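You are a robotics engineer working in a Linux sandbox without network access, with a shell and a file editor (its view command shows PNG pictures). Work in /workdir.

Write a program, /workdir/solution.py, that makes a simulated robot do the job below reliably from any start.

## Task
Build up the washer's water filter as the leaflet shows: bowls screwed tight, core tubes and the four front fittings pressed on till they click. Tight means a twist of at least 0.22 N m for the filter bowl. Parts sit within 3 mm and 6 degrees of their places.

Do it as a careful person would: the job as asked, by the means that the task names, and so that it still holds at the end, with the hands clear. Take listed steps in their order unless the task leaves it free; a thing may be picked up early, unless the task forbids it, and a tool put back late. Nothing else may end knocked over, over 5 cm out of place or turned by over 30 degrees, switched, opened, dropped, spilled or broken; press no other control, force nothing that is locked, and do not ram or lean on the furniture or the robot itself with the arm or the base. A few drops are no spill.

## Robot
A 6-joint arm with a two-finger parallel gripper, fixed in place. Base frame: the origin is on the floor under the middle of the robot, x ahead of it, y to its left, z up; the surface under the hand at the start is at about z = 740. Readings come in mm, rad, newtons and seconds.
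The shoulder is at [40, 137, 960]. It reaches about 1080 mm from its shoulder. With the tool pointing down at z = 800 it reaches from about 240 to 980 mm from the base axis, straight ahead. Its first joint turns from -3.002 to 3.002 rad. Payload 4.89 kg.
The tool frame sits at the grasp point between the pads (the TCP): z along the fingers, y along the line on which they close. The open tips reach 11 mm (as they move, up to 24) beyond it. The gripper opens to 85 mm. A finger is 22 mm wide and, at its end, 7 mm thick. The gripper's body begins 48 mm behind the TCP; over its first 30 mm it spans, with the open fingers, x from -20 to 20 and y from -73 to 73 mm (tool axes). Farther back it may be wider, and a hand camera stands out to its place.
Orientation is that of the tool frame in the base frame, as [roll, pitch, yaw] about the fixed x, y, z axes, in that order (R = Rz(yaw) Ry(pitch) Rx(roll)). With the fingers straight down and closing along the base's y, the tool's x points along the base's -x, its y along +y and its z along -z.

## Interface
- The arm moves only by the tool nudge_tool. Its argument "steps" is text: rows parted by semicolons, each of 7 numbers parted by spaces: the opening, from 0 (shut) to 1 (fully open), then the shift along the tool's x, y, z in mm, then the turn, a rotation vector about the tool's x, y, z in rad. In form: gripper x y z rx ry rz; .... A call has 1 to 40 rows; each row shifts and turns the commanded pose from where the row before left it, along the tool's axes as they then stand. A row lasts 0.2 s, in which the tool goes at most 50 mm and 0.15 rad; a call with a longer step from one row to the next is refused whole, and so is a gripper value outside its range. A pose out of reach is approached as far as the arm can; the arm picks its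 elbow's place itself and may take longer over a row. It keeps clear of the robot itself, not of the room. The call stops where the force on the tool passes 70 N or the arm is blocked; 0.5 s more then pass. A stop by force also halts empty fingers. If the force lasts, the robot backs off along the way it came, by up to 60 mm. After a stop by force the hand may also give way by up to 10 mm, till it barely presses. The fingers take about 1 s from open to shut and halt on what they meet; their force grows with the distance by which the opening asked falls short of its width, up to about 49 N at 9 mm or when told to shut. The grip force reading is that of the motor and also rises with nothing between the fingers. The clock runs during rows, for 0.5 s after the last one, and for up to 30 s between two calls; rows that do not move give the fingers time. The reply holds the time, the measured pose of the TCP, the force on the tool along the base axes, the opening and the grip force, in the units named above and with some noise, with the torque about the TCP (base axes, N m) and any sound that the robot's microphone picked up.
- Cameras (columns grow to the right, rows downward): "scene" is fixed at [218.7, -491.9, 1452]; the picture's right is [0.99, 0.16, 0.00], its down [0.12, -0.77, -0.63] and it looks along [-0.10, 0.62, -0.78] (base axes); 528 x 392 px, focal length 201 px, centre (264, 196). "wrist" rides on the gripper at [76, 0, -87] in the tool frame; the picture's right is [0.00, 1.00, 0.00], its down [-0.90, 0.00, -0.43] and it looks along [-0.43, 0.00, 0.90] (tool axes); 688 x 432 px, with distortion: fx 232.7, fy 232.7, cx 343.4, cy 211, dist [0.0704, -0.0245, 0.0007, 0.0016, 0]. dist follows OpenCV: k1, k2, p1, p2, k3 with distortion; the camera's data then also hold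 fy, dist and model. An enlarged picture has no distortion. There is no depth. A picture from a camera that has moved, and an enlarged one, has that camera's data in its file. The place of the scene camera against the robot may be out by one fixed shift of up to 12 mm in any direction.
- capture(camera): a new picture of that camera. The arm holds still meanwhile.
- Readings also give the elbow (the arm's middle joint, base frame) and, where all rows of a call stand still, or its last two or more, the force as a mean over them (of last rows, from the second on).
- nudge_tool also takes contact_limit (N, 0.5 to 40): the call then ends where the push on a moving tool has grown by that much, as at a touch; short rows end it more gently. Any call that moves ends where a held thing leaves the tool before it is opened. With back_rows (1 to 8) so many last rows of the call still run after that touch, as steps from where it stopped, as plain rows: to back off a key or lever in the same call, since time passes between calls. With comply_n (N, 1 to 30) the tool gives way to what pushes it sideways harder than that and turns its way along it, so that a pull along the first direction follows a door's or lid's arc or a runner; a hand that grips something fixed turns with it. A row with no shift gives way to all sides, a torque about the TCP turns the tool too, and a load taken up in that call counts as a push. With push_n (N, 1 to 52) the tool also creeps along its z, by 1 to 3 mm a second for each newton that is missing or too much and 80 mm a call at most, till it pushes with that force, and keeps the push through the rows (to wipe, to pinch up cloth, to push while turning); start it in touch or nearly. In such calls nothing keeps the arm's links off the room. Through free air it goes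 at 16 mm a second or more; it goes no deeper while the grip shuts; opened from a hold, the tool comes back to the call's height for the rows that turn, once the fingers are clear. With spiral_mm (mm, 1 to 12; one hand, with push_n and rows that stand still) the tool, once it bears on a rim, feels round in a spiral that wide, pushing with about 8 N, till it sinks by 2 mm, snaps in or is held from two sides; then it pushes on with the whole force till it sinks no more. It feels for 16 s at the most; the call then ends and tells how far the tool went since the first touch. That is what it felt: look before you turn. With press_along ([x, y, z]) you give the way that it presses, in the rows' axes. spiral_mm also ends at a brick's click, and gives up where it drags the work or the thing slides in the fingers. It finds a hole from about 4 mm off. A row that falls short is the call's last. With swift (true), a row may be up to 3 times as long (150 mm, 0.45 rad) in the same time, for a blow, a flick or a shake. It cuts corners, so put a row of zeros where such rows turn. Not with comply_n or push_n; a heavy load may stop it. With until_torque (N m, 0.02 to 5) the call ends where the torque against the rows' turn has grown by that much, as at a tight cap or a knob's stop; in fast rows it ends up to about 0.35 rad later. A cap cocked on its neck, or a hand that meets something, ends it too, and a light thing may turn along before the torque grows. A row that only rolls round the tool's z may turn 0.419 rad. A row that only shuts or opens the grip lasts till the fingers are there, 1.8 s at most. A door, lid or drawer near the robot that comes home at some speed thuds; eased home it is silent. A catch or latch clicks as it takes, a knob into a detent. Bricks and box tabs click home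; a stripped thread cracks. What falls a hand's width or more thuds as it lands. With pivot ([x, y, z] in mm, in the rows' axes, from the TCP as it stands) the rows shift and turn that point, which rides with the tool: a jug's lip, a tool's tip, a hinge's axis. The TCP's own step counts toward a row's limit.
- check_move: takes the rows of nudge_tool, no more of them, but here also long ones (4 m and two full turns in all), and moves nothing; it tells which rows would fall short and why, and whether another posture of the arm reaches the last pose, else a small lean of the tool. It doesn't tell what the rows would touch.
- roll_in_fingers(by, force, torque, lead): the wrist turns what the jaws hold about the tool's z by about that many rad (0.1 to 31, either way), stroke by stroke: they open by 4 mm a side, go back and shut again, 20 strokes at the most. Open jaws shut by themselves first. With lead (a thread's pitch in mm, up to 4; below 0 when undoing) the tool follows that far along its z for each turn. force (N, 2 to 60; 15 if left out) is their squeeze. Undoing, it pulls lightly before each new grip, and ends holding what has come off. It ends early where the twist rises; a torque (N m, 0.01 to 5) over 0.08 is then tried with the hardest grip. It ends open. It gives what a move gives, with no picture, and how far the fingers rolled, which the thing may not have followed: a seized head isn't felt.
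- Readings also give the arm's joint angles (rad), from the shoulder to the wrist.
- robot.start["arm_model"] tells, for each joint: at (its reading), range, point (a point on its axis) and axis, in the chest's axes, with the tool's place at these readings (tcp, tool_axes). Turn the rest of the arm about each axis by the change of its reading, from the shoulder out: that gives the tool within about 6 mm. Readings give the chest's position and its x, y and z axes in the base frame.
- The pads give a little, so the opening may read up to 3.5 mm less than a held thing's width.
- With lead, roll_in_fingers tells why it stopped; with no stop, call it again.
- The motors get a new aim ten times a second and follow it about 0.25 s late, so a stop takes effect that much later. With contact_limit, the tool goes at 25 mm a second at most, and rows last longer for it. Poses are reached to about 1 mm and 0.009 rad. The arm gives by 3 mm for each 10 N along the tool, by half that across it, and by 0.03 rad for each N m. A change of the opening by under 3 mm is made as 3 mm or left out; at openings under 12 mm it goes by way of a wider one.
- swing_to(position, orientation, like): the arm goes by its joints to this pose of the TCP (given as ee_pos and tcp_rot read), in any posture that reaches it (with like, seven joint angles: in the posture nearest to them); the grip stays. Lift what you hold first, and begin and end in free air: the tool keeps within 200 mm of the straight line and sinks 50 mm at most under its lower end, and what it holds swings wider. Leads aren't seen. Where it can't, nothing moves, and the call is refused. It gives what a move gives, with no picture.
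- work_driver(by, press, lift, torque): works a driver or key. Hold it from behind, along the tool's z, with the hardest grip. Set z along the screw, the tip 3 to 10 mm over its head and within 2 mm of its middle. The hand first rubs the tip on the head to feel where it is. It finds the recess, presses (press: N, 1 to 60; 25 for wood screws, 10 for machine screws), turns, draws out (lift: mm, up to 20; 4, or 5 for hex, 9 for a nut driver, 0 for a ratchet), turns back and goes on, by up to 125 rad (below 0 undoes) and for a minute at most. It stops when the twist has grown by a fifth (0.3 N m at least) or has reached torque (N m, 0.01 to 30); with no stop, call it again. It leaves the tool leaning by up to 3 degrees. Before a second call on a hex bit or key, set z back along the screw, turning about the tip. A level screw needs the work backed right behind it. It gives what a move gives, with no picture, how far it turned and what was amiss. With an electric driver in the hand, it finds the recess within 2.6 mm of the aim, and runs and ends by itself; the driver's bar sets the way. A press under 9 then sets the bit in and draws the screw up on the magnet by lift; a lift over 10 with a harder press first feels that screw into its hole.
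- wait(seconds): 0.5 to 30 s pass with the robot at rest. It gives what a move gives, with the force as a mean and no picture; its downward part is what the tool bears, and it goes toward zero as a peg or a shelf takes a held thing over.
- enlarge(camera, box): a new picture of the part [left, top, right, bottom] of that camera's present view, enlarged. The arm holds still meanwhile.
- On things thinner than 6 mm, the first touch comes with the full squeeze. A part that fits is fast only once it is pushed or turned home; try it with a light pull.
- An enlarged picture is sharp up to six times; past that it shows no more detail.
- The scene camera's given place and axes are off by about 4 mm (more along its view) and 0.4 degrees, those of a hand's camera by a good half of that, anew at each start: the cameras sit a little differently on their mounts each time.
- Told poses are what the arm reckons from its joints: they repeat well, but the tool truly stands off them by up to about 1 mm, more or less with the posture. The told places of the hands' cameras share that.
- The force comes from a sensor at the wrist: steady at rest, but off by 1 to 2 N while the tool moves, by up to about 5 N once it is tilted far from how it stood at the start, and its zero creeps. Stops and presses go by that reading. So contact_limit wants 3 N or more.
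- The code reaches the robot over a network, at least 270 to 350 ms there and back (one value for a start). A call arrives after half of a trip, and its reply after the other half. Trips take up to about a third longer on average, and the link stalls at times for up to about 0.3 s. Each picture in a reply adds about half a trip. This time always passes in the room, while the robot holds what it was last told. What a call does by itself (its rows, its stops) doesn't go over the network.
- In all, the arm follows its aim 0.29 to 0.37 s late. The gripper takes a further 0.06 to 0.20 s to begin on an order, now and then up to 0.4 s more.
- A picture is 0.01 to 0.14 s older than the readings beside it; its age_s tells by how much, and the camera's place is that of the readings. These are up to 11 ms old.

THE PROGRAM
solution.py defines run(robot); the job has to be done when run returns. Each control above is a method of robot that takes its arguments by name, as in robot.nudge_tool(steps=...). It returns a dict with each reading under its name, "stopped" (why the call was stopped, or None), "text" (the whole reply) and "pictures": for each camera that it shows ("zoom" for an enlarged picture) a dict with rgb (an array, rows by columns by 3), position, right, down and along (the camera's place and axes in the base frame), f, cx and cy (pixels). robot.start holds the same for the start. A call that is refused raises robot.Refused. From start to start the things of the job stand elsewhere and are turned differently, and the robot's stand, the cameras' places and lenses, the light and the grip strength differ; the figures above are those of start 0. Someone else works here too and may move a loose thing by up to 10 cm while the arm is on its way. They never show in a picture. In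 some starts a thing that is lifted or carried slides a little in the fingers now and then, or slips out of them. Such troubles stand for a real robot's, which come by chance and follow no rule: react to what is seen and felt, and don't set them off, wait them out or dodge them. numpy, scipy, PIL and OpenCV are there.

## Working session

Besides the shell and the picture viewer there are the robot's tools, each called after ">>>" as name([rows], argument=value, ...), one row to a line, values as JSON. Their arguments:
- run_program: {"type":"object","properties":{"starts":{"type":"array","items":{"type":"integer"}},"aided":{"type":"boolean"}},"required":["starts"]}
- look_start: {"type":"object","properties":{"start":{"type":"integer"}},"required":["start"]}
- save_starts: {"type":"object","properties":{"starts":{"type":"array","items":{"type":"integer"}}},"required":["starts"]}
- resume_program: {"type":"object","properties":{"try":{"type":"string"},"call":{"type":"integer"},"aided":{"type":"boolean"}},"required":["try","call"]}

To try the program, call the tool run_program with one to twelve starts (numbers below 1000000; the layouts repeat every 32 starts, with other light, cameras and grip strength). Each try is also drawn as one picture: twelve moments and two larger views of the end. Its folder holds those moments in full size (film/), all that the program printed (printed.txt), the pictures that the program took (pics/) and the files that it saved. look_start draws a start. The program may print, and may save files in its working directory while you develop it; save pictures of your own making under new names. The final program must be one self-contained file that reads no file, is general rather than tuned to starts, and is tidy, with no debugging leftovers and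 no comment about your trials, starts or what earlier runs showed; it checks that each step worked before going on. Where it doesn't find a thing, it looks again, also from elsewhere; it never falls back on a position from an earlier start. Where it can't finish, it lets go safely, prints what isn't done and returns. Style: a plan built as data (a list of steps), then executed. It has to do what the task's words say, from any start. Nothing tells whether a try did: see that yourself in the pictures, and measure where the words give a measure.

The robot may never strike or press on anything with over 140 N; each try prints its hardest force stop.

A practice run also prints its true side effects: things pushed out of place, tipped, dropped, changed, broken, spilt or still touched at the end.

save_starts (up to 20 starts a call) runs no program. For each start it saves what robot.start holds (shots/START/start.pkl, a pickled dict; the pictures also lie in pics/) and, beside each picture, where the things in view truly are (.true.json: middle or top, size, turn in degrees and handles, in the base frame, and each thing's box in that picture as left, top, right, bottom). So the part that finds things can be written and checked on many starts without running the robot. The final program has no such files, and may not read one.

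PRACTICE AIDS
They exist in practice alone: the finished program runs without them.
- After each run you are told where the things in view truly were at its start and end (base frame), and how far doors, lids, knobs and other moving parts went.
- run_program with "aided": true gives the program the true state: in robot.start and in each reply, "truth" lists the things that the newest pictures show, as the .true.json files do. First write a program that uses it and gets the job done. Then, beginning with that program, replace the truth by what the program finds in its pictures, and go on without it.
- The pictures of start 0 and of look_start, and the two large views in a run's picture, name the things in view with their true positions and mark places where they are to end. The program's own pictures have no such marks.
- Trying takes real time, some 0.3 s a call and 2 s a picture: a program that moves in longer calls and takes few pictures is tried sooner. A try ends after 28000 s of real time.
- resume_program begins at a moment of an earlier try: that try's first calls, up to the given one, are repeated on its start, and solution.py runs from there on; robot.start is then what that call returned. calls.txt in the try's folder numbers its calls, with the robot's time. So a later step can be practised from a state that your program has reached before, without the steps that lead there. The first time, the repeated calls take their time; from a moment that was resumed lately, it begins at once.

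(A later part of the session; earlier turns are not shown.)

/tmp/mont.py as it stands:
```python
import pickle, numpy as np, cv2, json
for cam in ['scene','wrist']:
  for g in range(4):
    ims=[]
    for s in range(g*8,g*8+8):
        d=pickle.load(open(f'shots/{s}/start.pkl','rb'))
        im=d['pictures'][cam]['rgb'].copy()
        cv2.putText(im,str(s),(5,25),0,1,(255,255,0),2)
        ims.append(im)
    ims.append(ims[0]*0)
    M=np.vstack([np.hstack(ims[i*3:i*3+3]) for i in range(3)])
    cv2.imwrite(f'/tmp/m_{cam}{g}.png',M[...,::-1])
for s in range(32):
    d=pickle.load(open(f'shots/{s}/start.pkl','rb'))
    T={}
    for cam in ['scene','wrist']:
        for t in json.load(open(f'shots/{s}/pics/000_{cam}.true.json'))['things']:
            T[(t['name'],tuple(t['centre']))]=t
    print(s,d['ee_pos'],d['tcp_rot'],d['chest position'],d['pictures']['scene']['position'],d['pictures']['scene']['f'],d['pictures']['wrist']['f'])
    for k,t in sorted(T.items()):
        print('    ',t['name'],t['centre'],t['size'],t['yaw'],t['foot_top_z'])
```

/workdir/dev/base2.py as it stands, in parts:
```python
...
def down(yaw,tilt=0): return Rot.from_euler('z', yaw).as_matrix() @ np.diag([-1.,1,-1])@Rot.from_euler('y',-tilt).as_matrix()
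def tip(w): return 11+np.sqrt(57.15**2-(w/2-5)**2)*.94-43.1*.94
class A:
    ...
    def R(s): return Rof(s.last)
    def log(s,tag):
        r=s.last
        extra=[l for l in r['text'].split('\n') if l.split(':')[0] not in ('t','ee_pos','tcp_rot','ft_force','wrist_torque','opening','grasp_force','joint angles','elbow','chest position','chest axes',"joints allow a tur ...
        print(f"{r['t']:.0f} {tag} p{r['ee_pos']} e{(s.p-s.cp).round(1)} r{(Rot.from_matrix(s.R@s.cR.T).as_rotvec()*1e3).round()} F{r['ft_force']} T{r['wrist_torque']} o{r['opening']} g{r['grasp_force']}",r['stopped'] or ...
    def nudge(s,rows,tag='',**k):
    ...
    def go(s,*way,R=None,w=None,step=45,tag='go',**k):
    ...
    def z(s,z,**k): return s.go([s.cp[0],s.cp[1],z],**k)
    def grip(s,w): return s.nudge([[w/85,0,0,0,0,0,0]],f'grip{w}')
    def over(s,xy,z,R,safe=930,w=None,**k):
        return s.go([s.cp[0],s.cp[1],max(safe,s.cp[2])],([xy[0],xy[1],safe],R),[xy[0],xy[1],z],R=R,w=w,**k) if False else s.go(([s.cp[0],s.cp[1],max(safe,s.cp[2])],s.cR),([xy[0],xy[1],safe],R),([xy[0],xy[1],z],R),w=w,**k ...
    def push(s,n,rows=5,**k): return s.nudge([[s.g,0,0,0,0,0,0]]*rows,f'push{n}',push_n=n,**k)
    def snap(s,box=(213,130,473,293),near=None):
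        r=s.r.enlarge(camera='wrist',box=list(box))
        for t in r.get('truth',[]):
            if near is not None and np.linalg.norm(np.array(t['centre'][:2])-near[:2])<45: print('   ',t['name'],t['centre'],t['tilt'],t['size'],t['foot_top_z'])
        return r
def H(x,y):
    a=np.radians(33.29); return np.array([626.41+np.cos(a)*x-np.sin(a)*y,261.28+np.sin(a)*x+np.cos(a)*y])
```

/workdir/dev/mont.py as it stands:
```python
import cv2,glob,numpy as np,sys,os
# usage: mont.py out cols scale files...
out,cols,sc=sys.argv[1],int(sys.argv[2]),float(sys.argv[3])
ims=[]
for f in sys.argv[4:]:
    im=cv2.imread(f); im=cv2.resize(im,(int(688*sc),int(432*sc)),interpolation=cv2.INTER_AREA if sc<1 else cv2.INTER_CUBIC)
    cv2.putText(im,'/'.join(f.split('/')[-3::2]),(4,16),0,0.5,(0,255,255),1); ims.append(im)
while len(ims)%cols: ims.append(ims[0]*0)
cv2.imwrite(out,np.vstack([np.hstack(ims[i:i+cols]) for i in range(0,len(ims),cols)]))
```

View /tmp/a.png

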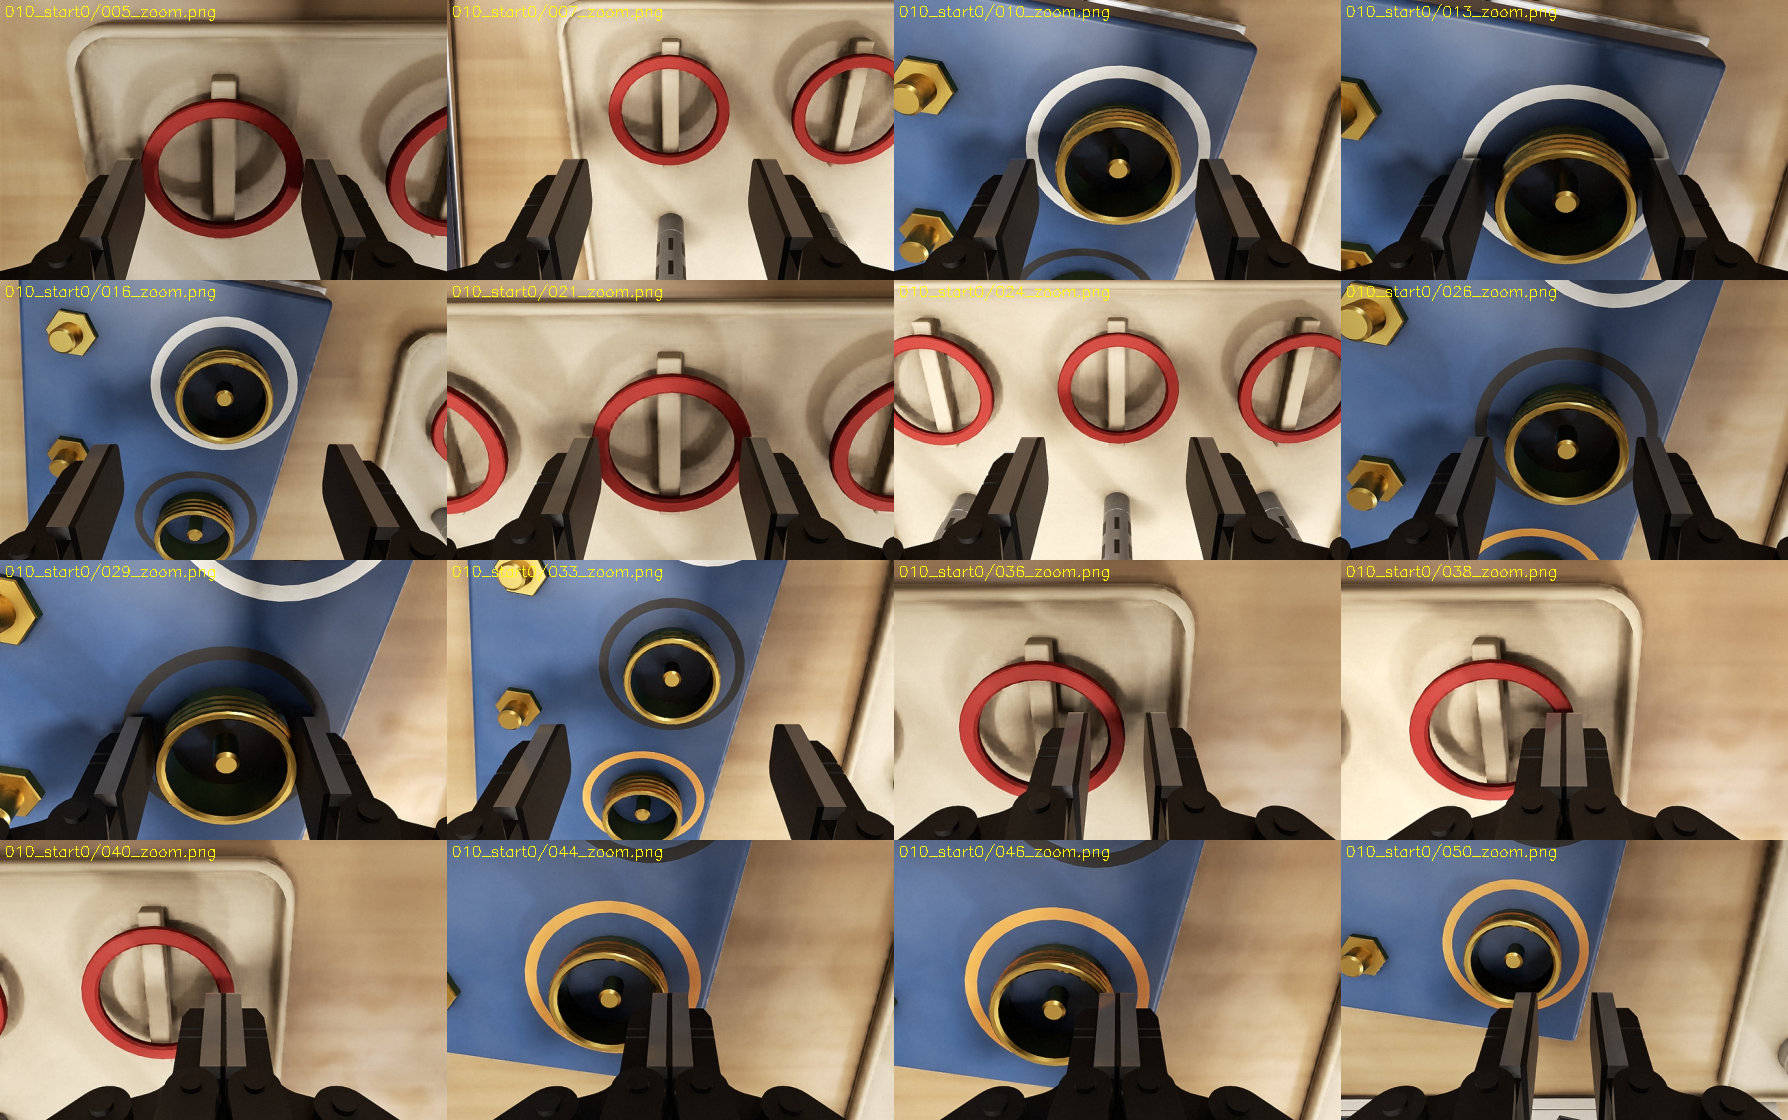

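```bash
cd /workdir; sed -i "s/r\['stopped'\] or '',extra or ''/[e[:90] for e in extra if not e.startswith('mean')] or ''/" dev/base2.py; cat dev/base2.py > solution.py; cat >> solution.py <<'E'
def run(robot):
    a=A(robot); R=down(np.pi/4)
    B=(183,130,503,331)
    rings=[np.array([459.2,360.3]),np.array([399,420.5]),np.array([339,480.6])]
    a.over(rings[0],748.5+tip(56),R,w=66)
    a.grip(52); a.z(a.cp[2]+3,step=.5); a.snap(B,near=a.p)
    for w in [44,36,28]:
        a.grip(w); a.z(a.cp[2]+2,step=.5); a.snap(B,near=a.p)
    a.grip(66)
    N=H(85,28); off=R[:2,1]*24
    a.over(rings[2]+off,751.5+tip(8),R,w=18,safe=860)
    a.grip(0); a.snap(B,near=a.p); a.z(a.cp[2]+12,step=2); a.snap(B,near=a.p)
    a.over(N+off,792+tip(8),R,safe=860,step=20); a.snap(B,near=a.p)
    a.z(783+tip(8),step=1,contact_limit=4); a.snap(B,near=a.p)
    a.grip(18); a.z(850); a.snap(B,near=N)
E
```

```text
(no output)
```

>>> run_program(starts=[0], aided=true)

```text
start 0: the program ran to its end; ended at 43 s after 26 calls; force stops 0; side effects: none; picture: runs/011_start0/film.png
truly, at the start (base frame, mm): filter head middle [626.0, 263.0, 763.0], turned 34.0 degrees; seal ring middle [339.0, 481.0, 755.0], turned -45.0 degrees; sediment cartridge middle [615.0, 516.0, 780.0], turned -45.0 degrees; cartridge cap middle [442.0, 583.0, 752.0], turned -45.0 degrees; seal ring middle [399.0, 421.0, 755.0], turned -45.0 degrees; carbon cartridge middle [495.0, 636.0, 780.0], turned -45.0 degrees; cartridge cap middle [502.0, 523.0, 752.0], turned -45.0 degrees; seal ring middle [459.0, 361.0, 755.0], turned -45.0 degrees; resin cartridge middle [555.0, 576.0, 780.0], turned -45.0 degrees; cartridge cap middle [562.0, 463.0, 752.0], turned -45.0 degrees; core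 tube middle [392.0, 534.0, 784.0], turned -45.0 degrees; filter bowl middle [916.0, 194.0, 793.0], turned -45.0 degrees; core tube middle [452.0, 474.0, 784.0], turned -45.0 degrees; filter bowl middle [976.0, 134.0, 793.0], turned -45.0 degrees; core tube middle [513.0, 414.0, 784.0], turned -45.0 degrees; filter bowl middle [1036.0, 74.0, 793.0], turned -45.0 degrees
truly, at the end (base frame, mm): filter head middle [626.0, 263.0, 763.0], turned 34.0 degrees; seal ring middle [681.0, 333.0, 781.0], turned -44.0 degrees; sediment cartridge middle [615.0, 516.0, 780.0], turned -45.0 degrees; cartridge cap middle [442.0, 583.0, 752.0], turned -45.0 degrees; seal ring middle [399.0, 421.0, 755.0], turned -45.0 degrees; carbon cartridge middle [495.0, 636.0, 780.0], turned -45.0 degrees; cartridge cap middle [502.0, 523.0, 752.0], turned -45.0 degrees; seal ring middle [459.0, 360.0, 755.0], turned -45.0 degrees; resin cartridge middle [555.0, 576.0, 780.0], turned -45.0 degrees; cartridge cap middle [562.0, 463.0, 752.0], turned -45.0 degrees; core tube middle [392.0, 534.0, 784.0], turned -45.0 degrees; filter bowl middle [916.0, 194.0, 793.0], turned -45.0 degrees; core tube middle [452.0, 474.0, 784.0], turned -45.0 degrees; filter bowl middle [976.0, 134.0, 793.0], turned -45.0 degrees; core tube middle [513.0, 414.0, 784.0], turned -45.0 degrees; filter bowl middle [1036.0, 74.0, 793.0], turned -45.0 degrees
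[-3.  0.  0.] F[0.2, 0.4, 0.0] T[-0.05, 0.05, 0.03] o52.3 g0.6 
7 go p[458.9, 360.3, 770.4] e[-0.3  0.  -0.8] r[-3.  0.  0.] F[0.0, 0.2, 0.1] T[-0.03, 0.02, 0.01] o52.3 g0.5 
    seal ring [459.0, 361.0, 755.0] 0 [56.0, 56.0, 4.0] [753.0, 757.0]
9 grip44 p[458.9, 360.3, 770.9] e[-0.3  0.  -0.3] r[-3.  0.  0.] F[0.0, 0.2, 1.0] T[-0.03, 0.02, 0.0] o44.5 g1.0 
11 go p[458.9, 360.2, 772.7] e[-0.3 -0.1 -0.5] r[-3.  0.  0.] F[0.1, 0.2, -0.3] T[-0.03, 0.03, 0.02] o44.5 g1.0 
    seal ring [459.0, 361.0, 755.0] 0 [56.0, 56.0, 4.0] [753.0, 757.0]
14 grip36 p[458.9, 360.2, 772.9] e[-0.3 -0.1 -0.3] r[-3.  0.  0.] F[0.3, 0.0, -0.1] T[-0.03, 0.07, 0.01] o36.3 g1.8 
16 go p[458.9, 360.2, 774.8] e[-0.3 -0.1 -0.4] r[-3.  0.  0.] F[0.0, -0.1, -0.9] T[0.02, 0.01, 0.02] o36.3 g1.2 
    seal ring [459.0, 361.0, 757.0] 0 [56.0, 56.0, 4.0] [755.0, 759.0]
18 grip28 p[458.9, 360.2, 775.0] e[-0.3 -0.1 -0.2] r[-3.  0.  0.] F[0.0, 0.4, -1.0] T[-0.07, 0.02, 0.02] o29.6 g4.4 
20 go p[459.0, 360.3, 776.4] e[-0.2  0.  -0.8] r[-3.  0.  0.] F[-0.2, -0.2, -0.8] T[0.01, -0.03, 0.02] o29.6 g5.0 
    seal ring [459.0, 361.0, 757.0] 0 [56.0, 56.0, 4.0] [755.0, 759.0]
22 grip66 p[459.0, 360.3, 776.4] e[-0.2  0.  -0.8] r[-3.  0.  0.] F[0.1, 0.2, -0.4] T[-0.04, 0.04, 0.01] o66.3 g0.1 
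25 go p[321.7, 497.7, 775.9] e[-0.3  0.1  0.2] r[-0. -0.  0.] F[-0.1, 0.3, -0.1] T[-0.02, -0.05, 0.03] o17.9 g0.1 
27 grip0 p[321.8, 497.4, 775.6] e[-0.2 -0.2 -0.1] r[-0. -0.  0.] F[-0.2, 0.4, -0.2] T[-0.04, -0.04, 0.02] o8.6 g48.5 
    seal ring [339.0, 481.0, 755.0] 0 [56.0, 56.0, 4.0] [753.0, 757.0]
30 go p[321.5, 497.2, 787.1] e[-0.5 -0.4 -0.6] r[-0. -0.  0.] F[-0.1, 0.2, -0.6] T[-0.02, -0.02, 0.0] o8.6 g48.9 
    seal ring [339.0, 481.0, 766.0] 0 [56.0, 56.0, 4.0] [764.0, 769.0]
36 go p[664.5, 348.1, 815.6] e[-0.6 -0.2 -0.6] r[1. 1. 0.] F[0.5, -0.1, 0.2] T[0.02, 0.06, 0.02] o8.6 g49.2 
    seal ring [682.0, 331.0, 795.0] 0 [56.0, 56.0, 4.0] [793.0, 798.0]
40 go p[664.6, 348.0, 809.4] e[-0.5 -0.3  2.2] r[1. 1. 0.] F[-0.1, -0.2, 0.3] T[0.05, -0.02, 0.02] o8.6 g49.0 ['stopped in row 9: the force on the tool changed by as much as was asked; the commanded pos']
    seal ring [682.0, 331.0, 789.0] 0 [56.0, 56.0, 4.0] [787.0, 791.0]
42 grip18 p[664.6, 348.0, 809.4] e[0. 0. 0.] r[0. 0. 0.] F[-0.2, -0.4, 0.0] T[0.07, -0.02, 0.02] o17.9 g0.1 
43 go p[663.9, 347.9, 849.8] e[-0.7 -0.1 -0.2] r[0. 0. 0.] F[0.1, -0.1, -0.5] T[0.01, 0.01, 0.0] o18.3 g0.1 
    seal ring [681.0, 333.0, 781.0] 17 [56.0, 56.0, 4.0] [769.0, 793.0]
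```

```bash
cd /workdir; D=$(ls -d runs/*|tail -1); cut -c1-170 $D/printed.txt; python3 dev/mont.py /tmp/a.png 3 .75 $D/pics/*zoom.png
```

```text
3 go p[459.0, 360.5, 768.0] e[-0.2  0.2 -0.2] r[-4.  2.  2.] F[0.1, 0.4, -0.1] T[-0.03, 0.01, 0.02] o66.3 g0.1 
5 grip52 p[459.0, 360.3, 767.8] e[-0.2  0.  -0.4] r[-3.  0.  0.] F[0.2, 0.4, 0.0] T[-0.05, 0.05, 0.03] o52.3 g0.6 
7 go p[458.9, 360.3, 770.4] e[-0.3  0.  -0.8] r[-3.  0.  0.] F[0.0, 0.2, 0.1] T[-0.03, 0.02, 0.01] o52.3 g0.5 
    seal ring [459.0, 361.0, 755.0] 0 [56.0, 56.0, 4.0] [753.0, 757.0]
9 grip44 p[458.9, 360.3, 770.9] e[-0.3  0.  -0.3] r[-3.  0.  0.] F[0.0, 0.2, 1.0] T[-0.03, 0.02, 0.0] o44.5 g1.0 
11 go p[458.9, 360.2, 772.7] e[-0.3 -0.1 -0.5] r[-3.  0.  0.] F[0.1, 0.2, -0.3] T[-0.03, 0.03, 0.02] o44.5 g1.0 
    seal ring [459.0, 361.0, 755.0] 0 [56.0, 56.0, 4.0] [753.0, 757.0]
14 grip36 p[458.9, 360.2, 772.9] e[-0.3 -0.1 -0.3] r[-3.  0.  0.] F[0.3, 0.0, -0.1] T[-0.03, 0.07, 0.01] o36.3 g1.8 
16 go p[458.9, 360.2, 774.8] e[-0.3 -0.1 -0.4] r[-3.  0.  0.] F[0.0, -0.1, -0.9] T[0.02, 0.01, 0.02] o36.3 g1.2 
    seal ring [459.0, 361.0, 757.0] 0 [56.0, 56.0, 4.0] [755.0, 759.0]
18 grip28 p[458.9, 360.2, 775.0] e[-0.3 -0.1 -0.2] r[-3.  0.  0.] F[0.0, 0.4, -1.0] T[-0.07, 0.02, 0.02] o29.6 g4.4 
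20 go p[459.0, 360.3, 776.4] e[-0.2  0.  -0.8] r[-3.  0.  0.] F[-0.2, -0.2, -0.8] T[0.01, -0.03, 0.02] o29.6 g5.0 
    seal ring [459.0, 361.0, 757.0] 0 [56.0, 56.0, 4.0] [755.0, 759.0]
22 grip66 p[459.0, 360.3, 776.4] e[-0.2  0.  -0.8] r[-3.  0.  0.] F[0.1, 0.2, -0.4] T[-0.04, 0.04, 0.01] o66.3 g0.1 
25 go p[321.7, 497.7, 775.9] e[-0.3  0.1  0.2] r[-0. -0.  0.] F[-0.1, 0.3, -0.1] T[-0.02, -0.05, 0.03] o17.9 g0.1 
27 grip0 p[321.8, 497.4, 775.6] e[-0.2 -0.2 -0.1] r[-0. -0.  0.] F[-0.2, 0.4, -0.2] T[-0.04, -0.04, 0.02] o8.6 g48.5 
    seal ring [339.0, 481.0, 755.0] 0 [56.0, 56.0, 4.0] [753.0, 757.0]
30 go p[321.5, 497.2, 787.1] e[-0.5 -0.4 -0.6] r[-0. -0.  0.] F[-0.1, 0.2, -0.6] T[-0.02, -0.02, 0.0] o8.6 g48.9 
    seal ring [339.0, 481.0, 766.0] 0 [56.0, 56.0, 4.0] [764.0, 769.0]
36 go p[664.5, 348.1, 815.6] e[-0.6 -0.2 -0.6] r[1. 1. 0.] F[0.5, -0.1, 0.2] T[0.02, 0.06, 0.02] o8.6 g49.2 
    seal ring [682.0, 331.0, 795.0] 0 [56.0, 56.0, 4.0] [793.0, 798.0]
40 go p[664.6, 348.0, 809.4] e[-0.5 -0.3  2.2] r[1. 1. 0.] F[-0.1, -0.2, 0.3] T[0.05, -0.02, 0.02] o8.6 g49.0 ['stopped in row 9: the force on the tool changed by as much
    seal ring [682.0, 331.0, 789.0] 0 [56.0, 56.0, 4.0] [787.0, 791.0]
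42 grip18 p[664.6, 348.0, 809.4] e[0. 0. 0.] r[0. 0. 0.] F[-0.2, -0.4, 0.0] T[0.07, -0.02, 0.02] o17.9 g0.1 
43 go p[663.9, 347.9, 849.8] e[-0.7 -0.1 -0.2] r[0. 0. 0.] F[0.1, -0.1, -0.5] T[0.01, 0.01, 0.0] o18.3 g0.1 
    seal ring [681.0, 333.0, 781.0] 17 [56.0, 56.0, 4.0] [769.0, 793.0]
```

View /tmp/a.png

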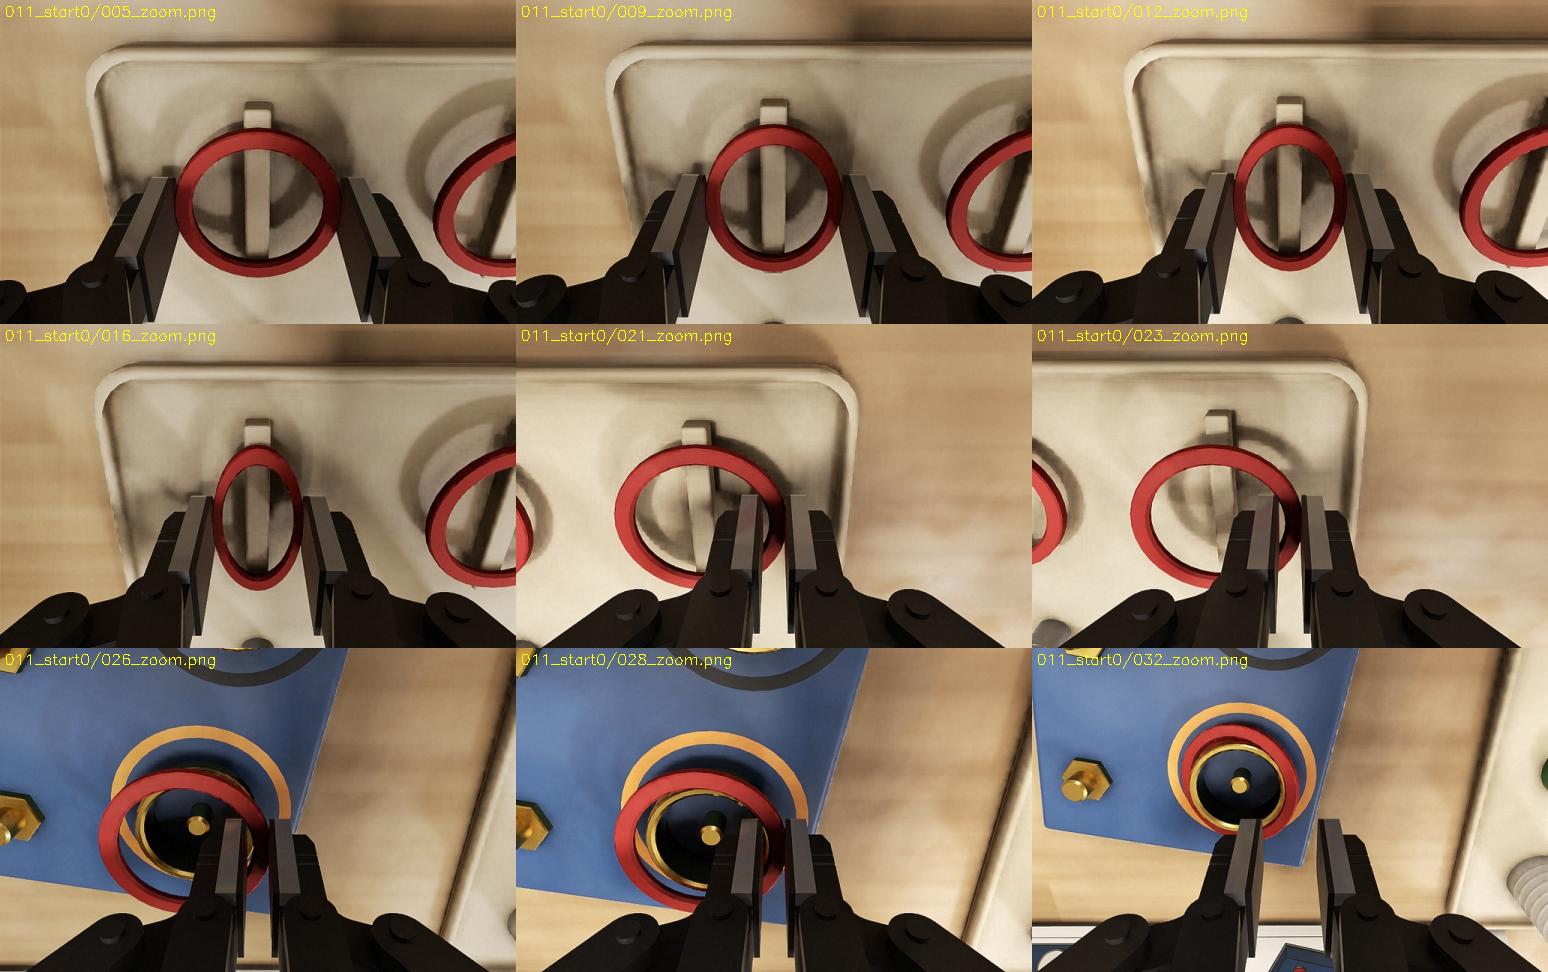

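```bash
cd /workdir; cat dev/base2.py > solution.py; cat >> solution.py <<'E'
def run(robot):
    a=A(robot); R=down(np.pi/4); a.g=18/85
    B=(183,110,503,311)
    N=H(85,28)
    a.over(N,796+tip(47),R,w=47,safe=850); a.snap(B,near=a.p)
    a.z(773+tip(47),step=1.5,contact_limit=8); a.snap(B,near=a.p)
    a.z(850); a.snap(B,near=N)
    # tube
    a.over([512.6,413.6],800,R,w=35,safe=880); a.snap(B,near=a.p)
    a.grip(0); a.z(a.cp[2]+20,step=5); a.snap(B,near=a.p)
    a.over(N,790+55,R,safe=900,step=30); a.snap(B,near=a.p)
    a.z(765+55,step=1.5,contact_limit=4); a.snap(B,near=a.p)
    a.push(15); a.snap(B,near=a.p)
    a.push(30); a.snap(B,near=a.p)
    a.push(45); a.snap(B,near=a.p)
E
```

```text
(no output)
```

>>> resume_program(try="runs/011_start0", call=26, aided=true)

```text
start 0: the program ran to its end; ended at 75 s after 21 calls; force stops 0; side effects: wf core2 is still touched; picture: runs/012_start0/film.png
truly, at the start (base frame, mm): filter head middle [626.0, 263.0, 763.0], turned 34.0 degrees; seal ring middle [339.0, 481.0, 755.0], turned -45.0 degrees; sediment cartridge middle [615.0, 516.0, 780.0], turned -45.0 degrees; cartridge cap middle [442.0, 583.0, 752.0], turned -45.0 degrees; seal ring middle [399.0, 421.0, 755.0], turned -45.0 degrees; carbon cartridge middle [495.0, 636.0, 780.0], turned -45.0 degrees; cartridge cap middle [502.0, 523.0, 752.0], turned -45.0 degrees; seal ring middle [459.0, 361.0, 755.0], turned -45.0 degrees; resin cartridge middle [555.0, 576.0, 780.0], turned -45.0 degrees; cartridge cap middle [562.0, 463.0, 752.0], turned -45.0 degrees; core tube middle [392.0, 534.0, 784.0], turned -45.0 degrees; filter bowl middle [916.0, 194.0, 793.0], turned -45.0 degrees; core tube middle [452.0,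 474.0, 784.0], turned -45.0 degrees; filter bowl middle [976.0, 134.0, 793.0], turned -45.0 degrees; core tube middle [513.0, 414.0, 784.0], turned -45.0 degrees; filter bowl middle [1036.0, 74.0, 793.0], turned -45.0 degrees
truly, at the end (base frame, mm): filter head middle [626.0, 263.0, 763.0], turned 34.0 degrees; seal ring middle [681.0, 334.0, 772.0], turned -45.0 degrees; sediment cartridge middle [615.0, 516.0, 780.0], turned -45.0 degrees; cartridge cap middle [442.0, 583.0, 752.0], turned -45.0 degrees; seal ring middle [399.0, 421.0, 755.0], turned -45.0 degrees; carbon cartridge middle [495.0, 636.0, 780.0], turned -45.0 degrees; cartridge cap middle [502.0, 523.0, 752.0], turned -45.0 degrees; seal ring middle [459.0, 360.0, 755.0], turned -45.0 degrees; resin cartridge middle [555.0, 576.0, 780.0], turned -45.0 degrees; cartridge cap middle [562.0, 463.0, 752.0], turned -45.0 degrees; core tube middle [392.0, 534.0, 784.0], turned -45.0 degrees; filter bowl middle [916.0, 194.0, 793.0], turned -45.0 degrees; core tube middle [452.0, 474.0, 784.0], turned -45.0 degrees; filter bowl middle [976.0, 134.0, 793.0], turned -45.0 degrees; core tube middle [683.0, 331.0, 821.0], turned -44.0 degrees; filter bowl middle [1036.0, 74.0, 793.0], turned -45.0 degrees
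46 go p[682.4, 331.4, 817.5] e[0.3 0.1 0.2] r[-0.  3.  0.] F[0.0, -0.1, 0.0] T[0.0, -0.02, 0.03] o47.2 g0.1 
    seal ring [681.0, 333.0, 781.0] 17 [56.0, 56.0, 4.0] [769.0, 793.0]
50 go p[682.9, 331.5, 795.1] e[0.8 0.2 0.8] r[-0.  3.  0.] F[-1.7, 0.1, 0.5] T[0.04, -0.07, 0.03] o47.2 g0.6 
    seal ring [681.0, 334.0, 772.0] 0 [56.0, 56.0, 4.0] [770.0, 774.0]
52 go p[682.3, 331.5, 850.3] e[0.2 0.2 0.3] r[1. 1. 0.] F[0.1, -0.3, -0.8] T[0.02, 0.01, 0.0] o47.2 g0.1 
    seal ring [681.0, 334.0, 772.0] 0 [56.0, 56.0, 4.0] [770.0, 774.0]
55 go p[513.5, 414.0, 800.0] e[0.9 0.4 0. ] r[-0.  3.  0.] F[0.0, 0.5, -0.2] T[-0.07, -0.01, 0.01] o35.1 g0.0 
    core tube [513.0, 414.0, 784.0] 0 [15.0, 15.0, 79.0] [745.0, 824.0]
58 grip0 p[513.7, 413.8, 800.4] e[1.1 0.2 0.4] r[-0. -0.  0.] F[0.0, 0.6, -0.2] T[-0.06, -0.01, 0.01] o14.8 g48.8 
60 go p[513.5, 414.0, 820.3] e[0.9 0.4 0.3] r[1. 1. 0.] F[-0.5, -0.2, -0.8] T[0.03, -0.09, 0.0] o14.8 g48.1 
    core tube [513.0, 413.0, 804.0] 1 [15.0, 15.0, 79.0] [765.0, 844.0]
64 go p[682.7, 331.5, 845.4] e[0.6 0.2 0.4] r[ 1. -2.  0.] F[0.3, 0.1, -0.5] T[-0.01, 0.01, 0.01] o14.8 g48.6 
    seal ring [681.0, 334.0, 772.0] 0 [56.0, 56.0, 4.0] [770.0, 774.0]
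    core tube [682.0, 331.0, 829.0] 0 [15.0, 15.0, 79.0] [790.0, 869.0]
67 go p[683.2, 331.7, 837.1] e[ 1.1  0.4 17.1] r[ 0. -3.  0.] F[-0.4, 0.1, 0.6] T[0.0, -0.07, 0.0] o14.8 g49.0 ['stopped in row 9: the force on the tool changed by as much as was asked; the commanded pos']
    seal ring [681.0, 334.0, 772.0] 0 [56.0, 56.0, 4.0] [770.0, 774.0]
    core tube [683.0, 331.0, 821.0] 0 [15.0, 15.0, 79.0] [782.0, 861.0]
69 push15 p[683.1, 331.6, 837.1] e[-0.1 -0.1  0. ] r[ 2. -2. -0.] F[-1.4, -1.0, 14.1] T[0.06, 0.11, 0.02] o14.8 g48.6 
    seal ring [681.0, 334.0, 772.0] 0 [56.0, 56.0, 4.0] [770.0, 774.0]
    core tube [683.0, 331.0, 821.0] 0 [15.0, 15.0, 79.0] [782.0, 861.0]
72 push30 p[683.3, 331.5, 837.0] e[ 0.2 -0.1 -0.1] r[1. 1. 0.] F[-4.4, -2.5, 30.3] T[0.04, 0.34, 0.04] o14.8 g48.8 
    seal ring [681.0, 334.0, 772.0] 0 [56.0, 56.0, 4.0] [770.0, 774.0]
    core tube [683.0, 331.0, 821.0] 1 [15.0, 15.0, 79.0] [782.0, 861.0]
75 push45 p[684.0, 331.8, 836.1] e[ 0.7  0.3 -0.9] r[6. 0. 2.] F[-6.2, -3.0, 43.5] T[0.13, 0.49, 0.04] o14.8 g48.8 
    seal ring [681.0, 334.0, 772.0] 0 [56.0, 56.0, 4.0] [770.0, 774.0]
    core tube [683.0, 331.0, 821.0] 1 [15.0, 15.0, 79.0] [782.0, 861.0]
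```

```bash
cd /workdir; D=$(ls -d runs/*|tail -1); python3 dev/mont.py /tmp/a.png 3 .75 $(ls $D/pics/*zoom.png | tail -10)
```

```text
(no output)
```

View /tmp/a.png

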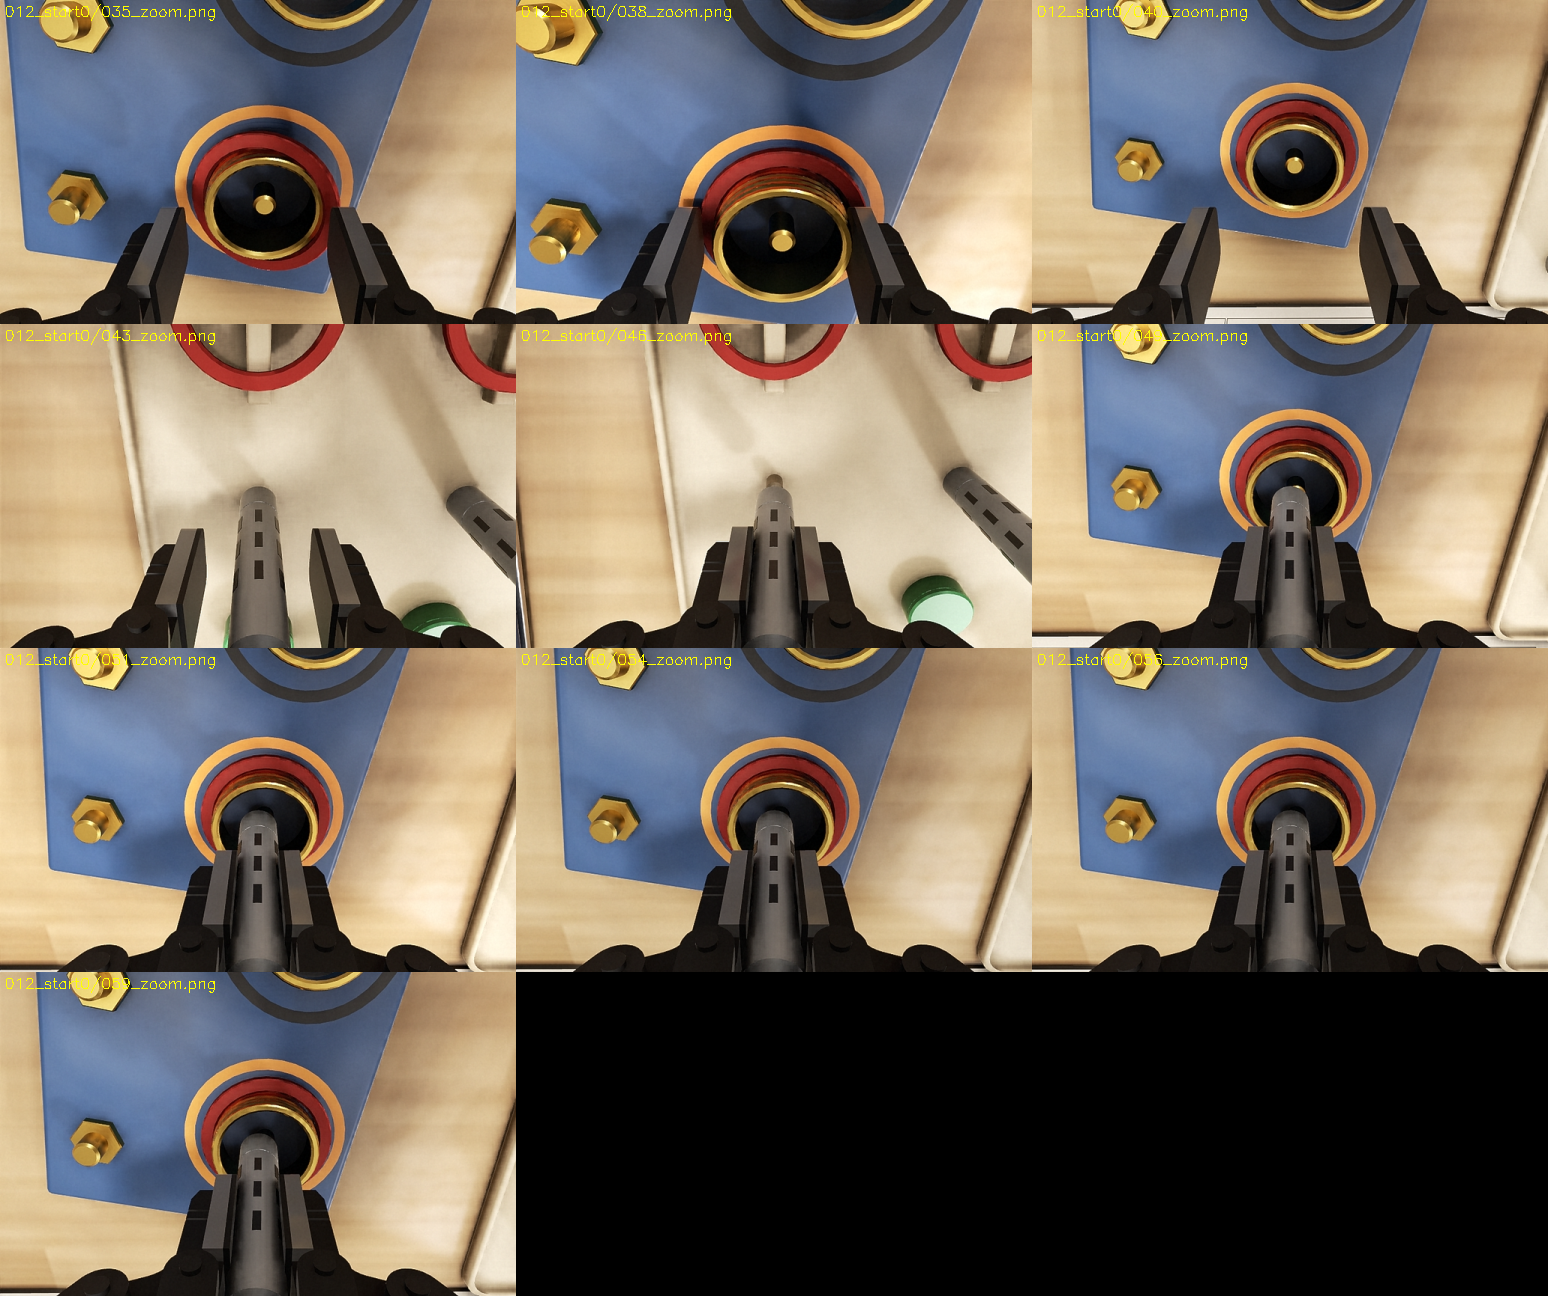

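```bash
cd /workdir; cat dev/base2.py > solution.py; cat >> solution.py <<'E'
def run(robot):
    a=A(robot); data=[]
    h=[t for t in robot.start['truth'] if t['name']=='filter head'][0]
    C=np.array(h['centre'][:2])
    def shot(box=(44,0,644,377)):
        r=robot.enlarge(camera='wrist',box=list(box)); data.append((dict(a.last),r['pictures']['zoom']))
    y0=np.arctan2(C[1],C[0]-60)
    for d in [-2.1,0,2.1]:
        R=down(y0+d); a.go(([*C,1010],R)); a.go([*C,950]); shot((94,0,594,314))
    for d,s,z in [(1.05,60,900),(1.05,-60,900),(-1.05,60,900),(-1.05,-60,900)]:
        R=down(y0+d); a.go(([*(C+R[:2,1]*s-R[:2,0]*30),z],R)); shot()
    for d in [-1.05,1.05]:
        R=down(y0+d); a.go(([*C,835],R)); shot()
    R=down(y0,.7); a.go([*C,900]); a.go(([*C,880],R)); shot()
    R=down(y0,.7); a.go(([*(C-80*np.array([np.cos(y0),np.sin(y0)])),880],R)); shot()
    pickle.dump((h,data),open('data.pkl','wb'))
E
```

```text
(no output)
```

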